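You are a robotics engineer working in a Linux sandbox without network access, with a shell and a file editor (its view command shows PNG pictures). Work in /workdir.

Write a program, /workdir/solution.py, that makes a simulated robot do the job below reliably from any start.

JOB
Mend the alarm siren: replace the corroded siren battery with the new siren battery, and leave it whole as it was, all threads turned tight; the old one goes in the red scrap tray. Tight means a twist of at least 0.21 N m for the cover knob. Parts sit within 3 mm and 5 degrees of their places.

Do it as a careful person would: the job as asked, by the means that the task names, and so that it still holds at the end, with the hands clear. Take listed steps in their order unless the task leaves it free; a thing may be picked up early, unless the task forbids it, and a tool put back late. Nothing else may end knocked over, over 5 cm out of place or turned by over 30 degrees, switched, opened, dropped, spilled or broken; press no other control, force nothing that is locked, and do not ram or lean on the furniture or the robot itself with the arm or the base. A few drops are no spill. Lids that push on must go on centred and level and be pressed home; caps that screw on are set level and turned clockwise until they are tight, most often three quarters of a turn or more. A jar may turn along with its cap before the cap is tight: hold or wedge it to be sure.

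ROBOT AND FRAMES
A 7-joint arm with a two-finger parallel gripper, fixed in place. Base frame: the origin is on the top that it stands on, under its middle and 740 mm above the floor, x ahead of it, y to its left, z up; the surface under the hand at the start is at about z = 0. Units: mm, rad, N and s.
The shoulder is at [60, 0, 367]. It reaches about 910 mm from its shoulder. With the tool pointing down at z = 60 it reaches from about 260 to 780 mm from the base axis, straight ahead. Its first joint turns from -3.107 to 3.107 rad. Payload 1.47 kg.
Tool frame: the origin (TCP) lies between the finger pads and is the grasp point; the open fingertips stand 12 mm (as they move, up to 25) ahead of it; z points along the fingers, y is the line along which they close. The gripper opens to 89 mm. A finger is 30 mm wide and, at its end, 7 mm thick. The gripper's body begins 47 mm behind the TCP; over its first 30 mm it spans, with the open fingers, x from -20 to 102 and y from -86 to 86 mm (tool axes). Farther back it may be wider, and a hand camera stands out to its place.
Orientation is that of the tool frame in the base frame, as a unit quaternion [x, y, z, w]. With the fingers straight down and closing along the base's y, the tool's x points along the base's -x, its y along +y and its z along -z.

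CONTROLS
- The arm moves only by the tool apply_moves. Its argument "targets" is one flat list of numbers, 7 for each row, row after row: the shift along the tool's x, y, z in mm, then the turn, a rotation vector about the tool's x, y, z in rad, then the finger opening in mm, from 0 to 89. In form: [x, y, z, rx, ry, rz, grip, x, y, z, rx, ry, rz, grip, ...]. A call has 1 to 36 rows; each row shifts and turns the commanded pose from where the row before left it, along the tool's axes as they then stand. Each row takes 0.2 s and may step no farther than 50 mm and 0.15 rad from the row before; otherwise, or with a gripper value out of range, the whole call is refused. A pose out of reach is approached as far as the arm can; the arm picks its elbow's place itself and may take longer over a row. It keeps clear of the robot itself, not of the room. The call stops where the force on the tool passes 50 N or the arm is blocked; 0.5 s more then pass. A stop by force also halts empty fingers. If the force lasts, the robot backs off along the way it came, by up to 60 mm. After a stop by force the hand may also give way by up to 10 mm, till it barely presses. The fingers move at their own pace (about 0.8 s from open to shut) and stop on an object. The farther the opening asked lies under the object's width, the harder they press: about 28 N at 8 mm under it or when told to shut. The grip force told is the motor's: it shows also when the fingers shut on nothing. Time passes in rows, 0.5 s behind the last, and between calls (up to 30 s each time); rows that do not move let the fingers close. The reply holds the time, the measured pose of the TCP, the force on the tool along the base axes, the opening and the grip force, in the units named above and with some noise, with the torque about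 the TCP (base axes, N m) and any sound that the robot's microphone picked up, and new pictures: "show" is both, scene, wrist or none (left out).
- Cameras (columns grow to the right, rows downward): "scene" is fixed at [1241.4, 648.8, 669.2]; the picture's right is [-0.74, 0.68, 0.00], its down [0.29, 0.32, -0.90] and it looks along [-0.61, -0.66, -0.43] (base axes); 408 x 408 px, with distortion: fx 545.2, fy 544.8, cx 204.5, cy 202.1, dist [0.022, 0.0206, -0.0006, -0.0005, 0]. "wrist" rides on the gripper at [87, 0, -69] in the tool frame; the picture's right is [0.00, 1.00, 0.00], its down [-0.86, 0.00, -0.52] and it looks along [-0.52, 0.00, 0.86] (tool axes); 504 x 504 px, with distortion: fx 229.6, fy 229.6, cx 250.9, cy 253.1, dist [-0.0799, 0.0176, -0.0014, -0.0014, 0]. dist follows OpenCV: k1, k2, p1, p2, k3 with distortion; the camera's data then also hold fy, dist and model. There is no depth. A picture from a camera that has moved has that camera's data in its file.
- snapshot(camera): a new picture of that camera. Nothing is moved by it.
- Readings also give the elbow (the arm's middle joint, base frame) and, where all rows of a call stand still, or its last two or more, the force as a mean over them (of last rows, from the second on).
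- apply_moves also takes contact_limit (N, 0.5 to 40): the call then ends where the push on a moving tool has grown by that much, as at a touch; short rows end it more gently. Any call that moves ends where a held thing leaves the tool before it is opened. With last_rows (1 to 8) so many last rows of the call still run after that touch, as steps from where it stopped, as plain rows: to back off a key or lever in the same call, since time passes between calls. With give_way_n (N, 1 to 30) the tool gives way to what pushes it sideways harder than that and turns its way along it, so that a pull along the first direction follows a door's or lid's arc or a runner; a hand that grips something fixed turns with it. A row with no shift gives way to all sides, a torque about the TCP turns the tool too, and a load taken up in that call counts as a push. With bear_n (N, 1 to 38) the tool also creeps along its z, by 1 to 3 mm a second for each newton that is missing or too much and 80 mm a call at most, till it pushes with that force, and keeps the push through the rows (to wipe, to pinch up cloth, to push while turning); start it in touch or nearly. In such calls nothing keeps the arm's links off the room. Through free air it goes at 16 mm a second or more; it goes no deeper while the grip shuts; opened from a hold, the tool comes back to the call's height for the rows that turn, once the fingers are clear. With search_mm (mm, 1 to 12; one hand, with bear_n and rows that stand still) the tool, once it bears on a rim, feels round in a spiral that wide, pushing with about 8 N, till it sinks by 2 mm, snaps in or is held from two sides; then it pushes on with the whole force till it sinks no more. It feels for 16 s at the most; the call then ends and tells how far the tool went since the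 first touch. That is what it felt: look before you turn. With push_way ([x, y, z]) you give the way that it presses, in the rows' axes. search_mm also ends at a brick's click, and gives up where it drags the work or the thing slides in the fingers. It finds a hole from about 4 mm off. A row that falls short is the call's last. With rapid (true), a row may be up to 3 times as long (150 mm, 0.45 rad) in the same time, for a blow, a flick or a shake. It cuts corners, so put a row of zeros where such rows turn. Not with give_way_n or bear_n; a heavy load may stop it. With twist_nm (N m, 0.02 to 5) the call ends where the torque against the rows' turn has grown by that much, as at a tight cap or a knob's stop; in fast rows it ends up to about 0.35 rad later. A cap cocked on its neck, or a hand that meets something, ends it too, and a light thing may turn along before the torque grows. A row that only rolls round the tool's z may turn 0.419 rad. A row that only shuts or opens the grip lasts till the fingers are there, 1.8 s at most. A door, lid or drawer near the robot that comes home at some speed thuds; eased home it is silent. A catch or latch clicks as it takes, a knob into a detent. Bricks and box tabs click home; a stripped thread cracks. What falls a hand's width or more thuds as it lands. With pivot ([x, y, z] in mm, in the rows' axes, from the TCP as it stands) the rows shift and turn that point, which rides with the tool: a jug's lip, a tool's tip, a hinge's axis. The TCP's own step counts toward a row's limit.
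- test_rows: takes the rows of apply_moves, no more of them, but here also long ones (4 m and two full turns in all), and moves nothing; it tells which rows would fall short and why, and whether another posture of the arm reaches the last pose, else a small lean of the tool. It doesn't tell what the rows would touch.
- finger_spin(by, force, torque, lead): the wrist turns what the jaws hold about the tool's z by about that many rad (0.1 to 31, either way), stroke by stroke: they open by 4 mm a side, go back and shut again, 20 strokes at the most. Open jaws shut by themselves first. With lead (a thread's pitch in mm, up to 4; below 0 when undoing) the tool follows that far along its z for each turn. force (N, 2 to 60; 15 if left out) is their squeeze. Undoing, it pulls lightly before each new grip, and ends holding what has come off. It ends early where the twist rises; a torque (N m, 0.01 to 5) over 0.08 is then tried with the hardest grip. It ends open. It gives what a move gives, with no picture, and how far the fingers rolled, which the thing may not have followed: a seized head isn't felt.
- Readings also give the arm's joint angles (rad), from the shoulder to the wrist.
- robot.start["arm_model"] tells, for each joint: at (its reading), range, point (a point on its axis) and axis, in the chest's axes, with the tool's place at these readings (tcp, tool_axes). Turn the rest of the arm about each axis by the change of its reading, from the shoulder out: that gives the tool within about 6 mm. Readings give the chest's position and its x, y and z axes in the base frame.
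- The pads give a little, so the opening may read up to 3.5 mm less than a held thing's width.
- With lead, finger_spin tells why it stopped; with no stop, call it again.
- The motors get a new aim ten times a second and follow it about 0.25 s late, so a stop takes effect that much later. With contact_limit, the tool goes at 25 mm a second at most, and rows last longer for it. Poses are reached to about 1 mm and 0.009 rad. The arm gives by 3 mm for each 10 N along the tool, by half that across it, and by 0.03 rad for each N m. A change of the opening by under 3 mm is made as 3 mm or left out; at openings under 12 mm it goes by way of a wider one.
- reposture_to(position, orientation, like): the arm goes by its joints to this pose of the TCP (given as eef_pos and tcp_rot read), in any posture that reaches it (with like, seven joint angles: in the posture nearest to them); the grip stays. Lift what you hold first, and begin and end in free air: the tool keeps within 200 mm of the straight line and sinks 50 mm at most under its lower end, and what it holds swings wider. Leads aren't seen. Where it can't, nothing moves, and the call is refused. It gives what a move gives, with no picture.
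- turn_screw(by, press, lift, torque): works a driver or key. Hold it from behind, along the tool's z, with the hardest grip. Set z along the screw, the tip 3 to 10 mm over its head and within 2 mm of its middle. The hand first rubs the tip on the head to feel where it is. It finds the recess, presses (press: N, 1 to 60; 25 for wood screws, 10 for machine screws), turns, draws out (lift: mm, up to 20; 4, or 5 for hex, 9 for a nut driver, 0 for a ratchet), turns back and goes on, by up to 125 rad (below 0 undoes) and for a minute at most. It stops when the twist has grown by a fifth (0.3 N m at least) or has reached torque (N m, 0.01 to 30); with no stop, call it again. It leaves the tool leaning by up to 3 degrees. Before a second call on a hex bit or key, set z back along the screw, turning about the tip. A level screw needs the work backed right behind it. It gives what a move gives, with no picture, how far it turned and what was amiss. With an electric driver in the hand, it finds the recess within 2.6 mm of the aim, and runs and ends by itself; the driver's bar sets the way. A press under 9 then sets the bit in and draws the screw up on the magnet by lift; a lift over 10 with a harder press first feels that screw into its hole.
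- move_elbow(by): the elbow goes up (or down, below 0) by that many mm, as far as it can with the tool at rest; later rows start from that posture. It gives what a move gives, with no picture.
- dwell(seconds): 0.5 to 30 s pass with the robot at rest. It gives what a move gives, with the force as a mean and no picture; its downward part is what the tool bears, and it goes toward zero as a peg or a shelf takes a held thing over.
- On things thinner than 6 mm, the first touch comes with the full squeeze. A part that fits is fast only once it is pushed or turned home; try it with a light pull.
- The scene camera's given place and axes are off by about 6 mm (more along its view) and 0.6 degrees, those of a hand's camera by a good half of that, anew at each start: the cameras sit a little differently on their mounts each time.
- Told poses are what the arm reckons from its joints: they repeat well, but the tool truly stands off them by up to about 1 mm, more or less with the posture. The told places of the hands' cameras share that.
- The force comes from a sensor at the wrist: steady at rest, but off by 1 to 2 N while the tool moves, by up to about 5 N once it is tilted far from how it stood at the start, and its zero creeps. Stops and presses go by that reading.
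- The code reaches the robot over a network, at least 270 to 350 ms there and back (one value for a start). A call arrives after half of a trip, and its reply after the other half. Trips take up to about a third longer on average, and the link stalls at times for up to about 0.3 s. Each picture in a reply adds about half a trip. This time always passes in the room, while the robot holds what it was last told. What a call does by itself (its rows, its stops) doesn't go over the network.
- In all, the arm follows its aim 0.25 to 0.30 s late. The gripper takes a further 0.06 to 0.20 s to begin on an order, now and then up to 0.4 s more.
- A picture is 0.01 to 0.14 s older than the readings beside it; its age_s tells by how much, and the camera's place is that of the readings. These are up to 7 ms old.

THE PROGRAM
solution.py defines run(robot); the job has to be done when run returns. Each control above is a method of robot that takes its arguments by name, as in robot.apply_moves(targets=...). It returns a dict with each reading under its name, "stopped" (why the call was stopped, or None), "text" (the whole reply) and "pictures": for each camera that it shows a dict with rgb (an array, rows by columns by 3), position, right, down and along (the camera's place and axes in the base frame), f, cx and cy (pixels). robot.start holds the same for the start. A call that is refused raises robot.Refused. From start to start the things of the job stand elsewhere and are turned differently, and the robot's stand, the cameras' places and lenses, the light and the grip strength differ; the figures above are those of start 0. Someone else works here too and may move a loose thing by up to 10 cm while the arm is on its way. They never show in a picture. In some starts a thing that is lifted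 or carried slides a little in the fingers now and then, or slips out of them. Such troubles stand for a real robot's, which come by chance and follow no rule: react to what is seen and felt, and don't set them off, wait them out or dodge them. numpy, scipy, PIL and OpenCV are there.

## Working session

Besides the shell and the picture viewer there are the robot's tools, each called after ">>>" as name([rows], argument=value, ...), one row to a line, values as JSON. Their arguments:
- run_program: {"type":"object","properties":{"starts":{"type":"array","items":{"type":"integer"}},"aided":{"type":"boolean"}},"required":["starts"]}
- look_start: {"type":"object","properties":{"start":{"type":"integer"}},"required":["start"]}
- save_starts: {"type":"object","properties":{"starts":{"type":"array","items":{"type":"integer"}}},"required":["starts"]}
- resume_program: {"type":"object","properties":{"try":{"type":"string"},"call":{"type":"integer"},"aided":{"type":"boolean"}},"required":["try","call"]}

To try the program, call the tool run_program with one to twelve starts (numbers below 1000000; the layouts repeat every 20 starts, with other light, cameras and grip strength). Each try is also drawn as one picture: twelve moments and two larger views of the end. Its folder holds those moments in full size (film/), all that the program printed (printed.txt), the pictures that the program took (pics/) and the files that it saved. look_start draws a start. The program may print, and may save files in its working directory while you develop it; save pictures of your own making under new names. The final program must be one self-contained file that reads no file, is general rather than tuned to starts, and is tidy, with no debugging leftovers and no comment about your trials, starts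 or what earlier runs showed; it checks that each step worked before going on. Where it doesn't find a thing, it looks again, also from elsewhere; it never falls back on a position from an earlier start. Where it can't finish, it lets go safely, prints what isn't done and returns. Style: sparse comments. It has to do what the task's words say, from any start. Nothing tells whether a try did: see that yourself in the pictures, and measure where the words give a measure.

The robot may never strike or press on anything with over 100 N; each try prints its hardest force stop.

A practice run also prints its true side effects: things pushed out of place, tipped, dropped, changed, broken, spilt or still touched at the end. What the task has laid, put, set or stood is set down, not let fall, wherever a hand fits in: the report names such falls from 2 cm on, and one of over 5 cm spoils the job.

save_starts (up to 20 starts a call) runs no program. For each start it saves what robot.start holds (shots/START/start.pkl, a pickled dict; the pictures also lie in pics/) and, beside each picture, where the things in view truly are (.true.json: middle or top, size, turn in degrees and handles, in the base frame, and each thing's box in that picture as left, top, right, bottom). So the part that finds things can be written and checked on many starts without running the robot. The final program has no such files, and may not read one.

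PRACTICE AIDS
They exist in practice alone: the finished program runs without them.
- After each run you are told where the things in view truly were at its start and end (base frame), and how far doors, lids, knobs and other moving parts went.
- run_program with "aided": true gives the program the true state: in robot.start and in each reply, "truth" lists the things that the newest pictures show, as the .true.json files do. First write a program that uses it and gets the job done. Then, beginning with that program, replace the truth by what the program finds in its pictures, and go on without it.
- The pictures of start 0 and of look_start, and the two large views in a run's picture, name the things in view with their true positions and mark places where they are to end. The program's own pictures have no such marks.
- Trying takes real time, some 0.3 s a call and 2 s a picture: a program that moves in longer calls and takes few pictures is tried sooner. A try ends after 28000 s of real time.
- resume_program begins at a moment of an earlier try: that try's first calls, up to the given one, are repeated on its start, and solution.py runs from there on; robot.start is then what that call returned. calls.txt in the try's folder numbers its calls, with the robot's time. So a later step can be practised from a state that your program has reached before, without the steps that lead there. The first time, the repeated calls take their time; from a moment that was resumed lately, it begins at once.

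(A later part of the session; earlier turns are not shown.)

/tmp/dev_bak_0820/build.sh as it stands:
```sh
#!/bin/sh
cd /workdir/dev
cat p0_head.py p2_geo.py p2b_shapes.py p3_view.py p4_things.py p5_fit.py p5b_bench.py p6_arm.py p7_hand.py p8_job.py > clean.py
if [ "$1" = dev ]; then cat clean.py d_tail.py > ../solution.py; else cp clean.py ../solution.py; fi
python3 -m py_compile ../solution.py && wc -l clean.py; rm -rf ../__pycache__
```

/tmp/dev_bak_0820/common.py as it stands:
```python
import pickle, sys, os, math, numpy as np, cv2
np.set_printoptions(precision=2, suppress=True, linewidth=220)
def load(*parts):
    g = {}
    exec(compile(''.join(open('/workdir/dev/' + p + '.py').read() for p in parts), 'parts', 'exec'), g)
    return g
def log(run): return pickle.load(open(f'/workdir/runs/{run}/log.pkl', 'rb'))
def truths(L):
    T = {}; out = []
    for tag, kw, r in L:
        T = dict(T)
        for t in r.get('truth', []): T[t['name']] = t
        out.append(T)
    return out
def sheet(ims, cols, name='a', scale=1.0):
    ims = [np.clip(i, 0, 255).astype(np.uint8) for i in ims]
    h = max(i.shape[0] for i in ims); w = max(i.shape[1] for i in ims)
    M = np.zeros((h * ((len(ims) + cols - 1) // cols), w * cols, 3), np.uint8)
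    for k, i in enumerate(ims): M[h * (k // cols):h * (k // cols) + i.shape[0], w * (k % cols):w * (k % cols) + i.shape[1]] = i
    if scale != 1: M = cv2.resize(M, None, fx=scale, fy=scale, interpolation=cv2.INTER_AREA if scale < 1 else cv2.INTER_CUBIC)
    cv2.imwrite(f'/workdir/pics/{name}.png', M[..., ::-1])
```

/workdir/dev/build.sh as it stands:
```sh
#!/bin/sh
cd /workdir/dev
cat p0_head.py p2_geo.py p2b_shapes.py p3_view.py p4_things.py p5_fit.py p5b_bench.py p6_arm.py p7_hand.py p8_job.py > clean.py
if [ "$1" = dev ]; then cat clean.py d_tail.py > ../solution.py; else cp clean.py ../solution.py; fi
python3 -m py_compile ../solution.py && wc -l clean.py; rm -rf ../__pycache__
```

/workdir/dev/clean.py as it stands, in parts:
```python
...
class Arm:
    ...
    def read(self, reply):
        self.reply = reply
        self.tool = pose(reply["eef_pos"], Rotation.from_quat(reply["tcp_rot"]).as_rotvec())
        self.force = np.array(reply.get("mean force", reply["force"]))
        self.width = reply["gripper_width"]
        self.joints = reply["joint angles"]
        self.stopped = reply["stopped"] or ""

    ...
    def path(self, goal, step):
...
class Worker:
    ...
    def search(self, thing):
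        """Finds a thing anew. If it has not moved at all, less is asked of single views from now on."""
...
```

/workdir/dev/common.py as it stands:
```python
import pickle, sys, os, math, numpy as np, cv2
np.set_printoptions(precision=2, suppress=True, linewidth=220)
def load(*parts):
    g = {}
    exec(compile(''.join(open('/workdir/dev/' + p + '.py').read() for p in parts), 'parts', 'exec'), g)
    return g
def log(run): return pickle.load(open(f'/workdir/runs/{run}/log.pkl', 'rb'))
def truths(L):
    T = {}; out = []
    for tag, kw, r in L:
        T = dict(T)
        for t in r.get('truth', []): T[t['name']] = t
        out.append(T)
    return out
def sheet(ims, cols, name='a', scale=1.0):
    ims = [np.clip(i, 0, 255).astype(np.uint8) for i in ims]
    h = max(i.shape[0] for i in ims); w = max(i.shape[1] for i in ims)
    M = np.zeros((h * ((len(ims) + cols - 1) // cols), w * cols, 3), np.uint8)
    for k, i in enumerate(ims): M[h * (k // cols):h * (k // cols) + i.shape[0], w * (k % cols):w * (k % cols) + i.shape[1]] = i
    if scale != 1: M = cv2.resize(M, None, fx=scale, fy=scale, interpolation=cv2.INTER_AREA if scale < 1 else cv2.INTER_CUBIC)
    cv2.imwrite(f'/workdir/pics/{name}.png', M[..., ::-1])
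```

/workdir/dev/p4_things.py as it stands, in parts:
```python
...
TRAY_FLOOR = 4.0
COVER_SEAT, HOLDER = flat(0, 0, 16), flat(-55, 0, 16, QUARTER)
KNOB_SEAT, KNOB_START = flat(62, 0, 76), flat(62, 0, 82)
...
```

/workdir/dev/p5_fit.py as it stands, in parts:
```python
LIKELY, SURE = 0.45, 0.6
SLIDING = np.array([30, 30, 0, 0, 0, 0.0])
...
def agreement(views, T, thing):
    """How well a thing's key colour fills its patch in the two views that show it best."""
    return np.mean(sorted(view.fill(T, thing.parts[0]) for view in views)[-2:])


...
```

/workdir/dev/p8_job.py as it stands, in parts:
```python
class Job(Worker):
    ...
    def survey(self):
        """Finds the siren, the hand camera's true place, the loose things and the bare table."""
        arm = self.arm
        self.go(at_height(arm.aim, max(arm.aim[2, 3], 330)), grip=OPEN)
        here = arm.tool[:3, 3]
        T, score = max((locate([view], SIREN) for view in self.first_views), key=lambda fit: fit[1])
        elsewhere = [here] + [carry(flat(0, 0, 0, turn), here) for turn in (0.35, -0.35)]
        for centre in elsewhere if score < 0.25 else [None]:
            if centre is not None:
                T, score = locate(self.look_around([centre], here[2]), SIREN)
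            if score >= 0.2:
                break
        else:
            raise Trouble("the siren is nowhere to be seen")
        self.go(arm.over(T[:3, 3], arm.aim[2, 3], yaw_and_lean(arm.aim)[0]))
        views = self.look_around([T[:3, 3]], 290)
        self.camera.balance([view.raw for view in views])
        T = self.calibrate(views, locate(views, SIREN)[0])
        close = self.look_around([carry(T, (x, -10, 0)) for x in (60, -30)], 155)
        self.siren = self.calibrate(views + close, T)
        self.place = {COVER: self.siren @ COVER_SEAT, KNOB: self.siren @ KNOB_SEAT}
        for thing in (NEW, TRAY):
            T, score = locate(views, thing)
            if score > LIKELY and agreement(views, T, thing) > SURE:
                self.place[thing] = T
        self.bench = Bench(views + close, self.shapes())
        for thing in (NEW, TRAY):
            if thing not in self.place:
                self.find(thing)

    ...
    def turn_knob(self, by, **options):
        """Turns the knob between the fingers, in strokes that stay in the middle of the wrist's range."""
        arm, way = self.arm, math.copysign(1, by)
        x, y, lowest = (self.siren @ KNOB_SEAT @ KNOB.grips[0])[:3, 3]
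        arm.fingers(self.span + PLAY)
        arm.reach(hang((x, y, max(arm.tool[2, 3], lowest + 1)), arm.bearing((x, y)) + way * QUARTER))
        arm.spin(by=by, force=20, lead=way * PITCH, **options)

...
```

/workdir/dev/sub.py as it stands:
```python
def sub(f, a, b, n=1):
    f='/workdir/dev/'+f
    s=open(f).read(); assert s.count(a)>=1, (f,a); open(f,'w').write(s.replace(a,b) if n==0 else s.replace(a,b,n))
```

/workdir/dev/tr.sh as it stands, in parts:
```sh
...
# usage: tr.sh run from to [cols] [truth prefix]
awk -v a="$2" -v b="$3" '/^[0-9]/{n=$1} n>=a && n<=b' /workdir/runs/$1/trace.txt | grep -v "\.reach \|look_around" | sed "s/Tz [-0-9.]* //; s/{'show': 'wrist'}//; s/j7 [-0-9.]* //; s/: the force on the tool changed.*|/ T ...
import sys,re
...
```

```bash
cd /workdir/dev; cat > /tmp/ed.py <<'E'
import sys; sys.path.insert(0,'/workdir/dev')
from sub import sub
sub('p8_job.py','lowest + 1))','lowest + 2))')
sub('p8_job.py','agreement(views, T, thing) > SURE','agreement(views, T, thing) > 0.6')
sub('p5_fit.py','LIKELY, SURE = 0.45, 0.6','LIKELY, SURE = 0.45, 0.55')
E
python3 /tmp/ed.py; ./build.sh dev; for r in 1000 1001 1002 1005 1007 1011; do awk '/^[0-9]+ fit\./{p=1} p' /workdir/runs/037_start$r/trace.txt | grep -a -m9 "hold new\|lower \|feel_in\|lowered new\|follow new" | sed "s/  */ /g" | cut -c1-130 | tail -6; grep -a "follow corroded" /workdir/runs/037_start$r/trace.txt | head -3 | tail -2;  grep -a "follow new" /workdir/runs/037_start$r/trace.txt | tail -1; echo; done
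```

```text
1314 clean.py
 hold new battery [ 0.4 0. 42.6] yaw0.1 [0.002 0. ] m0.91 (454.3 -210.7 67.3 y-89.9 t0.2)
 hold new battery [ 0.4 0. 42.9] yaw0.1 [0.002 0. ] m0.86 (454.4 -210.0 38.2 y-89.9 t0.1)
106 fit.set_down.lower t402 [455.1, -210.2, 74.1] yaw-89.8 [-0.001, -0.004] F [-0.2, 0.1, 0.3] Tz -0.01 w 30.0 j7 0.941 {'contact_
 hold new battery [ 0.4 0. 42.9] yaw0.1 [0.002 0. ] m0.76 (454.3 -210.2 31.1 y-89.9 t0.2)
108 fit.set_down.lower.feel_in t408 [454.7, -209.2, 59.1] yaw-90.0 [0.003, 0.0] F [-0.5, -0.4, 0.7] Tz -0.02 w 30.0 j7 0.923 {'bea
 lowered new battery gap0.1 off0.3
   follow corroded battery True m0.97 f0.73 (454.6 -207.7 16.0 y-89.7 t0.0)
   follow corroded battery True m0.90 f0.61 (454.8 -209.9 16.0 y-89.8 t0.0)
   follow new battery True m0.93 f0.85 (455.1 -210.0 16.0 y-89.9 t0.0)

 hold new battery [-0.1 0. 42.9] yaw0.0 [-0.001 -0. ] m0.87 (505.1 -260.1 66.6 y-89.7 t0.2)
 hold new battery [ 0.2 0. 42.7] yaw0.0 [-0.001 -0. ] m0.82 (505.0 -260.4 38.1 y-90.0 t0.2)
107 fit.set_down.lower t387 [505.5, -260.4, 74.1] yaw-90.0 [0.001, -0.001] F [-0.2, 0.6, -0.4] Tz -0.01 w 30.0 j7 1.304 {'contact_
 hold new battery [-0. 0. 42.8] yaw0.0 [-0.001 -0. ] m0.74 (505.6 -260.4 31.3 y-90.0 t0.2)
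109 fit.set_down.lower.feel_in t394 [505.4, -258.9, 59.3] yaw-90.0 [0.003, 0.008] F [0.3, 1.0, 0.2] Tz 0.01 w 30.0 j7 1.299 {'bear
 lowered new battery gap0.2 off1.5
   follow corroded battery True m0.95 f0.70 (505.1 -256.5 16.0 y-90.2 t0.0)
   follow corroded battery True m0.89 f0.65 (504.9 -259.3 16.0 y-90.2 t0.0)
   follow new battery True m0.94 f0.84 (505.3 -259.1 16.0 y-89.9 t0.0)

 hold new battery [-0.6 0. 42.8] yaw0.0 [0.001 0. ] m0.89 (306.0 -310.1 66.9 y-90.0 t0.2)
 hold new battery [-0.4 0. 42.7] yaw-0.0 [ 0.001 -0. ] m0.88 (305.9 -310.4 38.6 y-90.0 t0.2)
127 fit.set_down.lower t477 [306.4, -311.7, 73.8] yaw-90.0 [-0.004, -0.004] F [-0.3, 0.3, 0.0] Tz 0.01 w 30.1 j7 0.497 {'contact_l
 hold new battery [-0.7 0. 42.8] yaw-0.0 [ 0.001 -0. ] m0.80 (305.8 -310.6 31.0 y-90.0 t0.3)
129 fit.set_down.lower.feel_in t484 [305.9, -309.3, 58.9] yaw-90.0 [-0.006, 0.0] F [-0.6, 0.6, 0.9] Tz 0.02 w 30.1 j7 0.476 {'bear
 lowered new battery gap-0.0 off1.7
   follow corroded battery True m0.85 f0.70 (305.6 -309.2 16.0 y-90.2 t0.0)
   follow corroded battery True m0.95 f0.65 (305.4 -309.8 16.0 y-90.1 t0.0)
   follow new battery True m0.96 f0.84 (306.0 -309.5 16.0 y-90.1 t0.0)

 hold new battery [-0.5 0. 42.4] yaw180.0 [-0. -0.] m0.87 (435.4 209.5 65.9 y-45.0 t0.1)
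 hold new battery [-0.4 0. 42.4] yaw179.9 [-0. -0.] m0.94 (435.4 209.2 38.0 y-45.0 t0.1)
114 fit.set_down.lower t416 [435.6, 209.3, 71.7] yaw135.0 [-0.001, 0.003] F [0.1, -1.0, 0.1] Tz 0.01 w 29.9 j7 -1.388 {'contact_li
 hold new battery [ 0.7 0. 41.7] yaw179.9 [-0. 0.] m0.86 (435.1 209.9 30.0 y-44.9 t0.2)
116 fit.set_down.lower.feel_in t421 [436.0, 208.6, 58.6] yaw135.0 [0.001, 0.002] F [-0.6, 0.0, 0.0] Tz 0.01 w 29.9 j7 -1.354 {'bea
 lowered new battery gap0.9 off0.3
   follow corroded battery True m0.91 f0.76 (432.7 212.0 16.0 y-45.0 t0.0)
   follow corroded battery True m0.90 f0.65 (435.2 209.4 16.0 y-44.9 t0.0)
   follow new battery True m0.91 f0.96 (436.2 208.4 16.0 y-45.0 t0.0)

 hold new battery [-0. 0. 41.8] yaw-0.0 [0. 0.] m0.85 (505.1 -260.2 66.7 y-89.6 t0.5)
 hold new battery [ 0. 0. 42.] yaw-0.1 [0. 0.] m0.88 (504.5 -259.9 37.7 y-89.6 t0.3)
110 fit.set_down.lower t399 [505.1, -259.3, 71.5] yaw-89.7 [-0.001, -0.004] F [-0.1, 0.3, -1.2] Tz -0.02 w 30.0 j7 1.239 {'contact
 hold new battery [-0. 0. 42.] yaw-0.1 [0. 0.] m0.73 (504.9 -259.4 29.3 y-89.6 t0.2)
112 fit.set_down.lower.feel_in t419 [503.8, -259.1, 58.5] yaw-89.0 [0.026, -0.005] F [5.7, 1.6, 4.7] Tz -0.16 w 30.0 j7 1.206 {'be
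 lowered new battery gap-0.1 off0.1
   follow corroded battery True m0.84 f0.67 (504.8 -258.6 16.0 y-90.0 t0.0)
   follow corroded battery True m0.91 f0.63 (505.0 -259.4 16.0 y-89.8 t0.0)
   follow new battery True m0.89 f0.84 (505.0 -259.2 16.0 y-89.0 t0.0)

 hold new battery [-0.1 0. 42.6] yaw0.0 [-0.001 -0. ] m0.89 (404.7 -309.9 65.6 y-90.3 t0.3)
 hold new battery [ 0.5 0. 41.7] yaw0.0 [-0.001 -0. ] m0.84 (404.6 -310.4 38.5 y-89.9 t0.3)
102 fit.set_down.lower t379 [404.8, -310.6, 73.7] yaw-89.8 [-0.003, -0.003] F [0.4, 0.4, 0.3] Tz 0.01 w 29.9 j7 1.154 {'contact_li
 hold new battery [ 0.1 0. 42.4] yaw0.1 [-0.001 -0. ] m0.73 (404.7 -311.0 31.3 y-89.9 t0.4)
104 fit.set_down.lower.feel_in t386 [405.0, -308.4, 58.9] yaw-90.3 [-0.001, 0.007] F [0.1, 0.2, -0.1] Tz 0.0 w 29.9 j7 1.164 {'bea
 lowered new battery gap0.3 off1.7
   follow corroded battery True m0.92 f0.68 (404.8 -306.1 16.0 y-90.1 t0.0)
   follow corroded battery True m0.90 f0.63 (404.6 -309.0 16.0 y-90.0 t0.0)
   follow new battery True m0.93 f0.86 (405.0 -308.7 16.0 y-90.2 t0.0)
```

```bash
cd /workdir/dev; python3 - <<'E'
from common import *
import glob,re
def P(s): return np.array([float(x) for x in re.search(r'\((\S+) (\S+) (\S+) y(\S+) t',s).groups()])
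rows=[]
for d in sorted(glob.glob('/workdir/runs/029_*')+glob.glob('/workdir/runs/03[57]_*')):
    t=open(d+'/trace.txt',errors='ignore').read().split('\n')
    S=P([l for l in t if 'calibrate' in l][-1]); a=math.radians(S[3]); R=np.array([[math.cos(a),math.sin(a)],[-math.sin(a),math.cos(a)]])
    f=lambda p: R@(p[:2]-S[:2])
    new=[P(l) for l in t if 'follow new' in l][-1]; old=[P(l) for l in t if 'follow corroded' in l][:4]
    cov=[P(l) for l in t if 'follow siren cover' in l][-1]; kn=[P(l) for l in t if 'follow cover knob' in l][-1]
    fe=[l.split()[1].split('.')[0] for l in t if 'feel_in' in l]
    if abs(new[2]-16)<1: rows.append([*f(new),*f(old[2]),*f(old[3]),*f(cov),*f(kn)]); print(d[-9:],np.round(rows[-1],1),fe)
print(np.median(rows,0), np.std(rows,0))
E
```

```text
_start200 [-55.4  -0.1 -55.2  -0.5 -55.3  -1.   -1.    0.2  61.8  -0.2] []
_start201 [-55.   -0.4 -54.6  -0.6 -54.5  -1.2  -0.6  -0.1  62.6  -0.2] ['fit']
_start202 [-55.8   0.2 -55.3  -0.4 -54.9  -1.2  -0.1   0.6  62.2  -0.2] []
_start203 [-55.3   0.4 -55.1   0.2 -55.1  -0.8  -0.1   0.1  62.    0.1] []
_start205 [-55.6  -0.2 -55.1  -0.6 -54.9  -1.3  -0.6   0.4  62.4   0.1] []
_start206 [-55.2  -0.5 -54.9  -0.7 -55.   -0.9  -0.4   0.5  62.2   0.1] ['fit']
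_start207 [-55.6  -0.1 -55.1  -0.2 -55.2  -1.   -0.6   0.4  62.1  -0.1] []
_start215 [-55.2   0.2 -54.9  -0.1 -54.5  -0.7   0.   -0.6  62.4   0.4] ['fit']
_start216 [-55.1  -0.4 -55.3  -0.6 -55.2  -0.9  -0.9   0.4  61.9   0.1] []
_start217 [-54.6  -0.2 -54.9  -0.9 -55.   -1.5  -0.2   0.2  62.3   0. ] []
_start218 [-55.4  -0.7 -54.9  -1.  -54.8  -1.1  -0.2   0.6  62.5   0.2] ['fit', 'screw_on']
_start219 [-55.1  -0.4 -55.   -0.7 -54.8  -1.4  -0.8   0.2  62.4  -0.4] []
_start408 [-54.6   0.1 -55.1  -0.3 -55.4  -1.3  -0.8   0.4  61.9  -0.1] []
_start409 [-55.5  -0.6 -54.5  -0.7 -54.8  -1.1  -0.   -0.4  62.4  -0.4] []
_start421 [-55.5   0.2 -55.3  -0.3 -55.   -1.    0.1   0.7  61.8  -0.2] []
_start424 [-55.2  -0.3 -55.1  -0.7 -54.7  -1.1   0.5   0.3  62.1   0.3] ['screw_on']
_start431 [-55.   -0.1 -55.1  -0.3 -55.   -1.2   0.3   0.6  61.9   0.3] []
start1000 [-55.4   0.1 -55.1  -0.  -55.   -1.2  -0.4   0.8  62.   -0. ] ['fit']
start1001 [-55.4  -0.8 -55.   -0.6 -55.1  -1.2  -0.7   0.2  62.1  -0. ] ['fit']
start1002 [-55.2  -0.8 -54.6  -0.5 -54.5  -1.2  -0.7  -0.   62.6   0.1] ['fit', 'screw_on']
start1003 [-55.3   0.3 -55.2  -0.7 -55.3  -1.2  -0.1  -0.1  62.2  -0.5] ['screw_on']
start1004 [-55.5   0.4 -55.3  -0.9 -55.2  -1.6  -0.3   0.4  62.2   0.2] []
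start1005 [-55.2   1.2 -55.2  -0.2 -54.9  -0.7  -0.6   0.4  62.   -0. ] ['fit']
start1006 [-55.5  -0.2 -54.9  -0.8 -54.8  -0.9  -0.3  -0.2  62.3  -0.2] []
start1007 [-55.1  -0.2 -55.1  -0.  -55.1  -0.8  -0.2   0.2  61.8   0.1] ['fit']
start1008 [-55.7  -0.  -54.9  -0.6 -54.8  -1.3  -0.5   0.4  62.2   0. ] []
start1009 [-55.2  -0.1 -55.2  -0.8 -55.2  -1.2  -0.1  -0.1  62.4  -0.2] ['screw_on']
start1010 [-55.3   0.5 -54.7  -0.2 -54.8  -0.9  -0.8   0.3  62.3  -0.3] []
start1011 [-55.3  -1.2 -54.9  -0.9 -54.9  -1.3  -0.5   0.5  62.3  -0.4] ['fit', 'screw_on']
[-55.3   -0.11 -55.1   -0.6  -55.    -1.2   -0.4    0.3   62.2   -0.02] [0.27 0.47 0.21 0.3  0.23 0.22 0.36 0.32 0.23 0.23]
```

```bash
cd /workdir/dev; sed -i 's/flat(-55, 0, 16, QUARTER)/flat(-55, -0.6, 16, QUARTER)/' p4_things.py; ./build.sh dev
```

```text
1314 clean.py
```

>>> run_program(starts=[1012,1013,1014,1015,1016,1017,1018,1019,1023,1029,1022,1043])

```text
start 1012: the program ran to its end; ended at 534 s after 211 calls; force stops 0; side effects: none; picture: runs/038_start1012/film.png
truly, at the start (base frame, mm): new siren battery middle [536.0, -34.0, 22.0], turned -80.0 degrees; siren cover middle [400.0, -210.0, 59.0], turned 180.0 degrees; cover knob middle [338.0, -210.0, 85.0], turned 180.0 degrees; scrap top [740.0, -210.0, 4.0], turned 180.0 degrees; red scrap tray middle [740.0, -210.0, 15.0], turned 180.0 degrees
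truly, at the end (base frame, mm): new siren battery middle [536.0, -34.0, 22.0], turned -80.0 degrees; siren cover middle [429.0, 79.0, 43.0], turned 180.0 degrees; cover knob middle [401.0, -61.0, 9.0], turned 152.0 degrees; corroded siren battery middle [755.0, -181.0, 19.0], turned 34.0 degrees; scrap top [740.0, -210.0, 4.0], turned 180.0 degrees; red scrap tray middle [740.0, -210.0, 15.0], turned 180.0 degrees
Trying again: the corroded battery did not come down on its place.
Trying again: the corroded battery did not come down on its place.
Trying again: the corroded battery did not come down on its place.
Trying again: the corroded battery did not come down on its place.
Trying again: the corroded battery did not come down on its place.
Trying again: the corroded battery did not come down on its place.
Trying again: the corroded battery did not come down on its place.
Trying again: the corroded battery did not come down on its place.
Trying again: the corroded battery did not come down on its place.
Trying again: the corroded battery did not come down on its place.
Trying again: the corroded battery did not come down on its place.
   FOUND corroded battery posture 2 (753.2 -180.8 4.7 y121.0 t0.0)
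Stopped: the corroded battery has tipped over. Not done: put the corroded battery in the tray, fit the new battery, fit the cover, screw the knob on tight, check the result.

start 1013: the program ran to its end; ended at 731 s after 212 calls; force stops 0; side effects: none; picture: runs/038_start1013/film.png
truly, at the start (base frame, mm): new siren battery middle [449.0, -136.0, 22.0], turned -177.0 degrees; siren cover middle [300.0, -310.0, 59.0], turned 180.0 degrees; cover knob middle [238.0, -310.0, 85.0], turned 180.0 degrees; scrap top [640.0, -310.0, 4.0], turned 180.0 degrees
truly, at the end (base frame, mm): siren cover middle [300.0, -310.0, 59.0], turned 180.0 degrees; cover knob middle [238.0, -310.0, 85.0], turned -130.0 degrees; corroded siren battery middle [639.0, -314.0, 26.0], turned -163.0 degrees; scrap top [640.0, -310.0, 4.0], turned 180.0 degrees; red scrap tray middle [640.0, -310.0, 15.0], turned 180.0 degrees
knob height -0.8185710274360218
The siren is mended, and the corroded battery is in the scrap tray.

start 1014: the program ran to its end; ended at 697 s after 191 calls; force stops 0; side effects: none; picture: runs/038_start1014/film.png
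truly, at the start (base frame, mm): new siren battery middle [501.0, -356.0, 22.0], turned -110.0 degrees; siren cover middle [300.0, -310.0, 59.0], turned 180.0 degrees; cover knob middle [238.0, -310.0, 85.0], turned 180.0 degrees; scrap top [640.0, -310.0, 4.0], turned 180.0 degrees; leaflet middle [265.0, -609.0, 133.0], turned -172.0 degrees
truly, at the end (base frame, mm): siren cover middle [300.0, -311.0, 59.0], turned 180.0 degrees; cover knob middle [238.0, -310.0, 85.0], turned 85.0 degrees; corroded siren battery middle [641.0, -315.0, 26.0], turned -163.0 degrees; scrap top [640.0, -310.0, 4.0], turned 180.0 degrees; red scrap tray middle [640.0, -310.0, 15.0], turned 180.0 degrees
feel_in [ 237.9 -309.9  108.1]
knob height 0.12902297208474067
The siren is mended, and the corroded battery is in the scrap tray.

start 1015: the program ran to its end; ended at 703 s after 202 calls; force stops 0; side effects: none; picture: runs/038_start1015/film.png
truly, at the start (base frame, mm): new siren battery middle [541.0, -76.0, 22.0], turned 137.0 degrees; siren cover middle [300.0, -210.0, 59.0], turned 180.0 degrees; cover knob middle [238.0, -210.0, 85.0], turned 180.0 degrees; scrap top [640.0, -210.0, 4.0], turned 180.0 degrees
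truly, at the end (base frame, mm): siren cover middle [300.0, -210.0, 59.0], turned -180.0 degrees; cover knob middle [238.0, -210.0, 85.0], turned 93.0 degrees; corroded siren battery middle [643.0, -214.0, 26.0], turned -154.0 degrees; scrap top [640.0, -210.0, 4.0], turned 180.0 degrees; red scrap tray middle [640.0, -210.0, 15.0], turned 180.0 degrees; leaflet middle [399.0, -433.0, 133.0], turned -174.0 degrees
knob height -0.4012946508315025
The siren is mended, and the corroded battery is in the scrap tray.

start 1016: the program ran to its end; ended at 719 s after 197 calls; force stops 0; side effects: none; picture: runs/038_start1016/film.png
truly, at the start (base frame, mm): new siren battery middle [605.0, -218.0, 22.0], turned -109.0 degrees; siren cover middle [400.0, -210.0, 59.0], turned 180.0 degrees; cover knob middle [338.0, -210.0, 85.0], turned 180.0 degrees; scrap top [740.0, -210.0, 4.0], turned 180.0 degrees; leaflet middle [446.0, -453.0, 133.0], turned -165.0 degrees
truly, at the end (base frame, mm): siren cover middle [400.0, -210.0, 59.0], turned -180.0 degrees; cover knob middle [338.0, -210.0, 85.0], turned 113.0 degrees; corroded siren battery middle [732.0, -208.0, 26.0], turned -107.0 degrees; scrap top [740.0, -210.0, 4.0], turned 180.0 degrees; red scrap tray middle [740.0, -210.0, 15.0], turned 180.0 degrees; leaflet middle [446.0, -453.0, 133.0], turned -165.0 degrees
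feel_in [ 338.  -210.7  108.3]
knob height -0.8506417648269036
The siren is mended, and the corroded battery is in the scrap tray.

start 1017: the program ran to its end; ended at 724 s after 199 calls; force stops 0; side effects: none; picture: runs/038_start1017/film.png
truly, at the start (base frame, mm): new siren battery middle [524.0, -197.0, 22.0], turned -1.0 degrees; siren cover middle [350.0, -260.0, 59.0], turned 180.0 degrees; cover knob middle [288.0, -260.0, 85.0], turned 180.0 degrees; scrap top [690.0, -260.0, 4.0], turned 180.0 degrees; red scrap tray middle [690.0, -260.0, 15.0], turned 180.0 degrees
truly, at the end (base frame, mm): siren cover middle [349.0, -261.0, 59.0], turned 180.0 degrees; cover knob middle [288.0, -260.0, 85.0], turned 89.0 degrees; corroded siren battery middle [692.0, -263.0, 26.0], turned -158.0 degrees; scrap top [690.0, -260.0, 4.0], turned 180.0 degrees; red scrap tray middle [690.0, -260.0, 15.0], turned 180.0 degrees
knob height 0.04606302924354111
The siren is mended, and the corroded battery is in the scrap tray.

start 1018: the program ran to its end; ended at 760 s after 228 calls; force stops 0; side effects: none; picture: runs/038_start1018/film.png
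truly, at the start (base frame, mm): new siren battery middle [530.0, -215.0, 22.0], turned 121.0 degrees; siren cover middle [350.0, -310.0, 59.0], turned 180.0 degrees; cover knob middle [288.0, -310.0, 85.0], turned 180.0 degrees; scrap top [643.0, -286.0, 4.0], turned -178.0 degrees; leaflet middle [328.0, -609.0, 133.0], turned -174.0 degrees
truly, at the end (base frame, mm): siren cover middle [349.0, -311.0, 59.0], turned -180.0 degrees; cover knob middle [288.0, -310.0, 85.0], turned -50.0 degrees; corroded siren battery middle [644.0, -288.0, 26.0], turned -161.0 degrees; scrap top [643.0, -286.0, 4.0], turned -178.0 degrees; red scrap tray middle [643.0, -286.0, 15.0], turned -178.0 degrees
   FOUND cover knob posture 0 (135.5 -332.5 0.0 y10.6 t0.0)
Trying again: the cover knob slipped out of the fingers.
feel_in [ 288.  -309.6  108.3]
knob height -0.08675638846126787
The siren is mended, and the corroded battery is in the scrap tray.

start 1019: the program ran to its end; ended at 754 s after 218 calls; force stops 0; side effects: none; picture: runs/038_start1019/film.png
truly, at the start (base frame, mm): new siren battery middle [541.0, -334.0, 22.0], turned -159.0 degrees; siren cover middle [350.0, -310.0, 59.0], turned 180.0 degrees; cover knob middle [288.0, -310.0, 85.0], turned 180.0 degrees; scrap top [690.0, -310.0, 4.0], turned 180.0 degrees; leaflet middle [332.0, -587.0, 133.0], turned 178.0 degrees
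truly, at the end (base frame, mm): siren cover middle [349.0, -310.0, 59.0], turned -180.0 degrees; cover knob middle [288.0, -310.0, 85.0], turned -50.0 degrees; corroded siren battery middle [689.0, -313.0, 26.0], turned -161.0 degrees; scrap top [690.0, -310.0, 4.0], turned 180.0 degrees; red scrap tray middle [690.0, -310.0, 15.0], turned 180.0 degrees
   FOUND siren cover posture 0 (402.7 -149.0 0.0 y168.8 t0.0)
Trying again: the siren cover slipped out of the fingers.
knob height -1.0349336916035128
The siren is mended, and the corroded battery is in the scrap tray.

start 1023: the program ran to its end; ended at 724 s after 192 calls; force stops 0; side effects: none; picture: runs/038_start1023/film.png
truly, at the start (base frame, mm): new siren battery middle [186.0, 508.0, 22.0], turned 137.0 degrees; siren cover middle [310.0, 350.0, 59.0], turned -90.0 degrees; cover knob middle [310.0, 288.0, 85.0], turned -90.0 degrees; scrap top [257.0, 648.0, 4.0], turned 60.0 degrees; red scrap tray middle [257.0, 648.0, 15.0], turned 60.0 degrees
truly, at the end (base frame, mm): siren cover middle [311.0, 350.0, 59.0], turned -90.0 degrees; cover knob middle [310.0, 288.0, 85.0], turned -41.0 degrees; corroded siren battery middle [259.0, 650.0, 26.0], turned -62.0 degrees; scrap top [257.0, 648.0, 4.0], turned 60.0 degrees; red scrap tray middle [257.0, 648.0, 15.0], turned 60.0 degrees
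feel_in [309.8 405.3  58.7]
knob height -0.583428193834564
The siren is mended, and the corroded battery is in the scrap tray.

start 1029: the program ran to its end; ended at 738 s after 199 calls; force stops 0; side effects: none; picture: runs/038_start1029/film.png
truly, at the start (base frame, mm): new siren battery middle [544.0, -295.0, 22.0], turned -112.0 degrees; siren cover middle [350.0, -310.0, 59.0], turned 180.0 degrees; cover knob middle [288.0, -310.0, 85.0], turned 180.0 degrees; scrap top [690.0, -310.0, 4.0], turned 180.0 degrees
truly, at the end (base frame, mm): siren cover middle [350.0, -310.0, 59.0], turned 180.0 degrees; cover knob middle [288.0, -310.0, 85.0], turned 19.0 degrees; corroded siren battery middle [692.0, -309.0, 26.0], turned -116.0 degrees; scrap top [690.0, -310.0, 4.0], turned 180.0 degrees; red scrap tray middle [690.0, -310.0, 15.0], turned 180.0 degrees
knob height 0.01998655911404512
The siren is mended, and the corroded battery is in the scrap tray.

start 1022: the program ran to its end; ended at 800 s after 222 calls; force stops 0; side effects: none; picture: runs/038_start1022/film.png
truly, at the start (base frame, mm): new siren battery middle [555.0, -166.0, 22.0], turned -170.0 degrees; siren cover middle [250.0, -310.0, 59.0], turned 180.0 degrees; cover knob middle [188.0, -310.0, 85.0], turned 180.0 degrees; scrap top [481.0, -325.0, 4.0], turned 67.0 degrees
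truly, at the end (base frame, mm): siren cover middle [249.0, -311.0, 59.0], turned 180.0 degrees; cover knob middle [188.0, -310.0, 85.0], turned -51.0 degrees; corroded siren battery middle [480.0, -330.0, 26.0], turned -173.0 degrees; scrap top [481.0, -325.0, 4.0], turned 67.0 degrees; red scrap tray middle [481.0, -325.0, 15.0], turned 67.0 degrees; leaflet middle [361.0, -628.0, 133.0], turned 179.0 degrees
   FOUND new battery posture 0 (555.2 -164.3 0.0 y-79.1 t0.0)
knob height -0.945351265550272
The siren is mended, and the corroded battery is in the scrap tray.

start 1043: the program ran to its end; ended at 728 s after 207 calls; force stops 0; side effects: none; picture: runs/038_start1043/film.png
truly, at the start (base frame, mm): new siren battery middle [186.0, 508.0, 22.0], turned 137.0 degrees; siren cover middle [310.0, 350.0, 59.0], turned -90.0 degrees; cover knob middle [310.0, 288.0, 85.0], turned -90.0 degrees; scrap top [257.0, 648.0, 4.0], turned 60.0 degrees
truly, at the end (base frame, mm): siren cover middle [310.0, 350.0, 59.0], turned -90.0 degrees; cover knob middle [310.0, 288.0, 85.0], turned -36.0 degrees; corroded siren battery middle [260.0, 649.0, 26.0], turned -62.0 degrees; scrap top [257.0, 648.0, 4.0], turned 60.0 degrees; red scrap tray middle [257.0, 648.0, 15.0], turned 60.0 degrees
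knob height -0.3274013205510897
The siren is mended, and the corroded battery is in the scrap tray.
```

```bash
cd /workdir/dev; n=$(grep -a -m1 " scrap" /workdir/runs/038_start1012/trace.txt | grep -a "^[0-9]" | cut -d' ' -f1); awk '/^[0-9]+ scrap/{p=1} p' /workdir/runs/038_start1012/trace.txt | grep -av "\.reach " | sed "s/Tz [-0-9.]* //; s/{'show': 'wrist'}//; s/j7 [-0-9.]* //; s/: the force on the tool changed.*|/ TOUCH |/; s/  */ /g" | cut -c1-190 | head -60
```

```text
77 scrap.take.straddle.travel.cross.go t323 [454.3, -209.5, 165.0] yaw-90.0 [0.003, 0.0] F [0.0, -0.7, -0.3] w 51.4 | 
78 scrap.take.straddle t324 [454.4, -209.4, 165.0] yaw-90.0 [0.003, 0.0] F [0.1, -0.6, -0.4] w 51.4 | 
 follow corroded battery True m0.74 f0.68 (454.8 -208.5 16.0 y-89.6 t0.0)
79 scrap.take.straddle.go t328 [455.0, -208.9, 100.6] yaw-89.4 [0.0, -0.0] F [-0.1, -0.8, -0.2] w 51.4 {'contact_limit': 6} | 
80 scrap.take.straddle t329 [454.9, -208.8, 100.6] yaw-89.5 [-0.0, 0.003] F [0.1, -0.7, 0.0] w 51.4 | 
 follow corroded battery True m0.88 f0.65 (454.7 -208.6 16.0 y-89.8 t0.0)
82 scrap.take.straddle t332 [454.4, -208.8, 58.6] yaw-90.0 [0.0, 0.003] F [-0.1, -0.6, -0.1] w 51.4 {'contact_limit': 5} | 
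83 scrap.take.straddle.unmoved t333 [454.4, -208.7, 58.8] yaw-90.0 [0.0, 0.003] F [-0.1, -0.7, -0.2] w 51.4 | 
 follow corroded battery True m0.76 f0.53 (454.7 -207.9 16.0 y-89.9 t0.0)
84 scrap.take.fingers t335 [454.4, -208.7, 58.8] yaw-90.0 [0.001, 0.001] F [0.3, -0.6, -0.2] w 30.1 | 
85 scrap.hover.travel.cross.go t338 [454.2, -208.9, 107.7] yaw-90.0 [0.003, 0.0] F [0.1, -0.6, -1.9] w 30.1 {'contact_limit': 12} | 
86 scrap.hover.travel.cross.go t342 [729.8, -207.2, 106.9] yaw-17.2 [-0.002, 0.0] F [-0.3, -0.5, -1.5] w 30.1 | 
87 scrap.hover.travel.go t343 [729.6, -207.3, 96.1] yaw-17.2 [-0.002, 0.0] F [-0.3, -0.6, -1.6] w 30.1 {'contact_limit': 6} | 
88 scrap.hover.check_hold t344 [729.6, -207.4, 96.3] yaw-17.2 [-0.002, 0.0] F [-0.4, -0.7, -1.5] w 30.1 | 
 hold corroded battery [-0.7 0. 42.8] yaw0.0 [-0.001 0. ] m0.03 (728.8 -207.2 53.5 y-17.2 t0.0)
89 scrap.view_past_load t346 [729.6, -207.3, 96.3] yaw-17.2 [-0.002, 0.0] F [-0.4, -0.7, -1.6] w 30.1 | 
 follow scrap tray True m0.99 f0.91 (740.0 -209.7 -0.0 y0.1 t0.0)
90 scrap.lower.go t348 [729.6, -207.8, 72.4] yaw-17.2 [0.0, -0.0] F [0.1, -1.3, 1.0] w 30.1 {'contact_limit': 6} | 
92 scrap.lower.check_hold t350 [729.8, -207.5, 70.7] yaw-17.2 [-0.002, 0.0] F [0.5, -1.9, 3.1] w 30.1 | 
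 hold corroded battery [-0.7 0. 42.8] yaw0.0 [-0.001 0. ] m0.09 (729.0 -207.3 27.9 y-17.2 t0.0)
93 scrap.lower t352 [729.4, -207.1, 70.6] yaw-17.2 [-0.006, 0.001] F [-0.3, -0.4, 1.0] w 30.1 {'contact_limit': 4} stopped in row 3 TOUCH | 
94 scrap.lower.check_hold t353 [729.4, -207.3, 70.6] yaw-17.2 [-0.002, 0.0] F [-0.1, -0.6, 0.1] w 30.1 | 
 hold corroded battery [-0.7 0. 42.8] yaw0.0 [-0.001 0. ] m0.09 (728.6 -207.1 27.8 y-17.2 t0.0)
95 scrap.lower.go t354 [729.3, -206.7, 100.3] yaw-17.2 [-0.002, 0.0] F [-0.3, -1.3, -1.4] w 30.1 | 
96 scrap.hover.travel.cross.go t356 [728.9, -206.5, 96.4] yaw-17.2 [-0.002, 0.0] F [-0.1, -0.8, -1.6] w 30.1 | 
97 scrap.hover.check_hold t357 [729.1, -206.5, 96.8] yaw-17.2 [-0.002, 0.0] F [-0.2, -0.6, -1.7] w 30.1 | 
 hold corroded battery [-0.7 0. 42.8] yaw0.0 [-0.001 0. ] m0.03 (728.3 -206.3 54.0 y-17.2 t0.0)
98 scrap.view_past_load t358 [729.0, -206.5, 96.8] yaw-17.2 [-0.002, 0.0] F [-0.3, -1.0, -1.6] w 30.1 | 
 follow scrap tray True m0.97 f0.91 (739.8 -209.8 -0.0 y0.1 t0.0)
99 scrap.lower.go t360 [730.0, -206.5, 71.3] yaw-17.2 [-0.002, 0.0] F [-0.4, -0.7, -1.5] w 30.1 {'contact_limit': 6} | 
104 scrap.lower.check_hold t366 [730.3, -206.9, 70.7] yaw-17.2 [-0.004, 0.001] F [-1.1, -1.7, 7.6] w 30.1 | 
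 hold corroded battery [-0.7 0. 42.8] yaw0.0 [-0.001 0. ] m0.09 (729.5 -206.7 27.9 y-17.2 t0.1)
105 scrap.lower t367 [729.6, -205.8, 70.6] yaw-17.2 [-0.004, 0.001] F [-1.0, -0.3, 1.1] w 30.1 {'contact_limit': 4} stopped in row 3 TOUCH | 
106 scrap.lower.check_hold t368 [729.2, -205.1, 70.8] yaw-17.2 [-0.002, 0.0] F [0.0, -1.2, 0.3] w 30.1 | 
 hold corroded battery [-0.7 0. 42.8] yaw0.0 [-0.001 0. ] m0.12 (728.4 -204.9 28.0 y-17.2 t0.0)
107 scrap.lower.go t370 [728.4, -205.3, 99.8] yaw-17.2 [-0.002, 0.0] F [-0.3, -0.5, -1.9] w 30.1 | 
108 scrap.hover.travel.cross.go t371 [730.5, -206.3, 97.3] yaw-16.8 [-0.002, 0.0] F [-0.4, -0.7, -1.3] w 30.1 | 
109 scrap.hover.check_hold t372 [730.1, -206.5, 97.3] yaw-16.8 [-0.002, 0.0] F [-0.2, -0.8, -1.3] w 30.1 | 
 hold corroded battery [-0.7 0. 42.8] yaw0.0 [-0.001 0. ] m0.06 (729.3 -206.3 54.5 y-16.8 t0.0)
110 scrap.view_past_load t374 [730.0, -206.5, 97.2] yaw-16.8 [-0.002, 0.0] F [-0.2, -0.7, -1.2] w 30.1 | 
 follow scrap tray True m0.97 f0.91 (739.9 -209.6 -0.0 y0.1 t0.0)
111 scrap.lower.go t376 [729.2, -206.9, 71.0] yaw-16.8 [-0.002, 0.0] F [-0.3, -0.7, -1.7] w 30.1 {'contact_limit': 6} | 
115 scrap.lower.check_hold t380 [730.0, -206.9, 70.4] yaw-17.2 [0.0, -0.0] F [0.6, -1.1, 5.2] w 30.1 | 
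 hold corroded battery [-0.7 0. 42.8] yaw0.0 [-0.001 0. ] m0.12 (729.3 -206.7 27.6 y-17.2 t0.1)
116 scrap.lower t382 [729.4, -206.0, 70.6] yaw-17.2 [-0.002, 0.002] F [-0.5, -0.6, 1.0] w 30.1 {'contact_limit': 4} stopped in row 3 TOUCH | 
117 scrap.lower.check_hold t383 [728.8, -206.3, 70.3] yaw-17.2 [0.0, 0.002] F [-0.1, -0.2, 0.5] w 30.1 | 
 hold corroded battery [-0.7 0. 42.8] yaw0.0 [-0.001 0. ] m0.12 (728.1 -206.0 27.5 y-17.2 t0.1)
118 scrap.lower.go t384 [728.4, -205.6, 100.1] yaw-17.2 [-0.004, 0.001] F [-0.2, -0.8, -1.6] w 30.1 | 
119 scrap.hover.travel.cross.go t386 [730.7, -206.6, 97.7] yaw-17.2 [-0.002, 0.0] F [0.1, -1.1, -0.9] w 30.1 | 
120 scrap.hover.check_hold t387 [730.1, -206.9, 97.1] yaw-17.2 [-0.002, 0.0] F [-0.2, -0.9, -1.6] w 30.1 | 
 hold corroded battery [-0.7 0. 42.8] yaw0.0 [-0.001 0. ] m0.06 (729.3 -206.7 54.3 y-17.2 t0.0)
121 scrap.view_past_load t388 [730.0, -206.9, 97.0] yaw-17.2 [-0.002, 0.0] F [-0.3, -1.2, -1.4] w 30.1 | 
 follow scrap tray True m0.97 f0.91 (739.9 -209.8 -0.0 y0.2 t0.0)
122 scrap.lower.go t390 [729.6, -206.4, 70.7] yaw-17.2 [-0.002, 0.0] F [-0.2, -0.7, -1.4] w 30.1 {'contact_limit': 6} | 
124 scrap.lower.check_hold t392 [730.0, -206.7, 70.6] yaw-17.2 [0.0, 0.002] F [0.7, -1.4, 2.1] w 30.1 | 
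 hold corroded battery [-0.7 0. 42.8] yaw0.0 [-0.001 0. ] m0.06 (729.3 -206.4 27.8 y-17.2 t0.1)
125 scrap.lower t394 [729.9, -206.5, 70.6] yaw-17.2 [-0.002, 0.002] F [-0.8, -0.6, 1.5] w 30.1 {'contact_limit': 4} stopped in row 2 TOUCH | 
126 scrap.lower.check_hold t395 [730.0, -206.7, 70.6] yaw-17.2 [-0.002, 0.002] F [-0.8, -0.4, 0.5] w 30.1 | 
 hold corroded battery [-0.7 0. 42.8] yaw0.0 [-0.001 0. ] m0.09 (729.3 -206.4 27.8 y-17.2 t0.1)
127 scrap.lower.go t397 [730.4, -206.7, 100.7] yaw-17.2 [-0.002, 0.0] F [-0.2, -0.5, -1.8] w 30.1 | 
```

```bash
cd /workdir/dev; python3 - <<'E'
from t22 import *
L=log('038_start1012')
sheet([L[i][2]['pictures']['wrist']['rgb'] for i in (80,83,88,94)],2)
E
grep -a "hold corroded" /workdir/runs/03[78]_*/trace.txt | awk '{print $1,$(NF-5)}' | cut -c23- | tr '\n' ' ' | sed 's/\/trace.txt://g' | cut -c1-1500
```

```text
t1000 m0.45 t1000 m0.55 t1001 m0.67 t1001 m0.60 t1002 m0.59 t1002 m0.59 t1003 m0.66 t1003 m0.59 t1004 m0.59 t1004 m0.59 t1005 m0.59 t1005 m0.44 t1005 m0.56 t1006 m0.00 t1006 m0.00 t1007 m0.70 t1007 m0.60 t1008 m0.29 t1008 m0.00 t1008 m0.00 t1009 m0.58 t1009 m0.58 t1010 m0.74 t1010 m0.56 t1011 m0.57 t1011 m0.54 t1012 m0.03 t1012 m0.09 t1012 m0.09 t1012 m0.03 t1012 m0.09 t1012 m0.12 t1012 m0.06 t1012 m0.12 t1012 m0.12 t1012 m0.06 t1012 m0.06 t1012 m0.09 t1012 m0.09 t1012 m0.06 t1012 m0.09 t1012 m0.03 t1012 m0.15 t1012 m0.09 t1012 m0.06 t1012 m0.12 t1012 m0.15 t1012 m0.06 t1012 m0.15 t1012 m0.06 t1012 m0.00 t1012 m0.06 t1012 m0.09 t1012 m0.03 t1012 m0.12 t1012 m0.09 t1012 m0.03 t1012 m0.09 t1012 m0.09 t1012 m0.03 t1012 m0.09 t1012 m0.06 t1013 m0.00 t1013 m0.58 t1014 m0.59 t1014 m0.58 t1015 m0.58 t1015 m0.48 t1016 m0.56 t1016 m0.56 t1017 m0.62 t1017 m0.59 t1018 m0.60 t1018 m0.60 t1019 m0.53 t1019 m0.50 t1022 m0.60 t1022 m0.57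 t1023 m0.56 t1023 m0.59 t1029 m0.58 t1029 m0.58 t1043 m0.50 t1043 m0.59 
```

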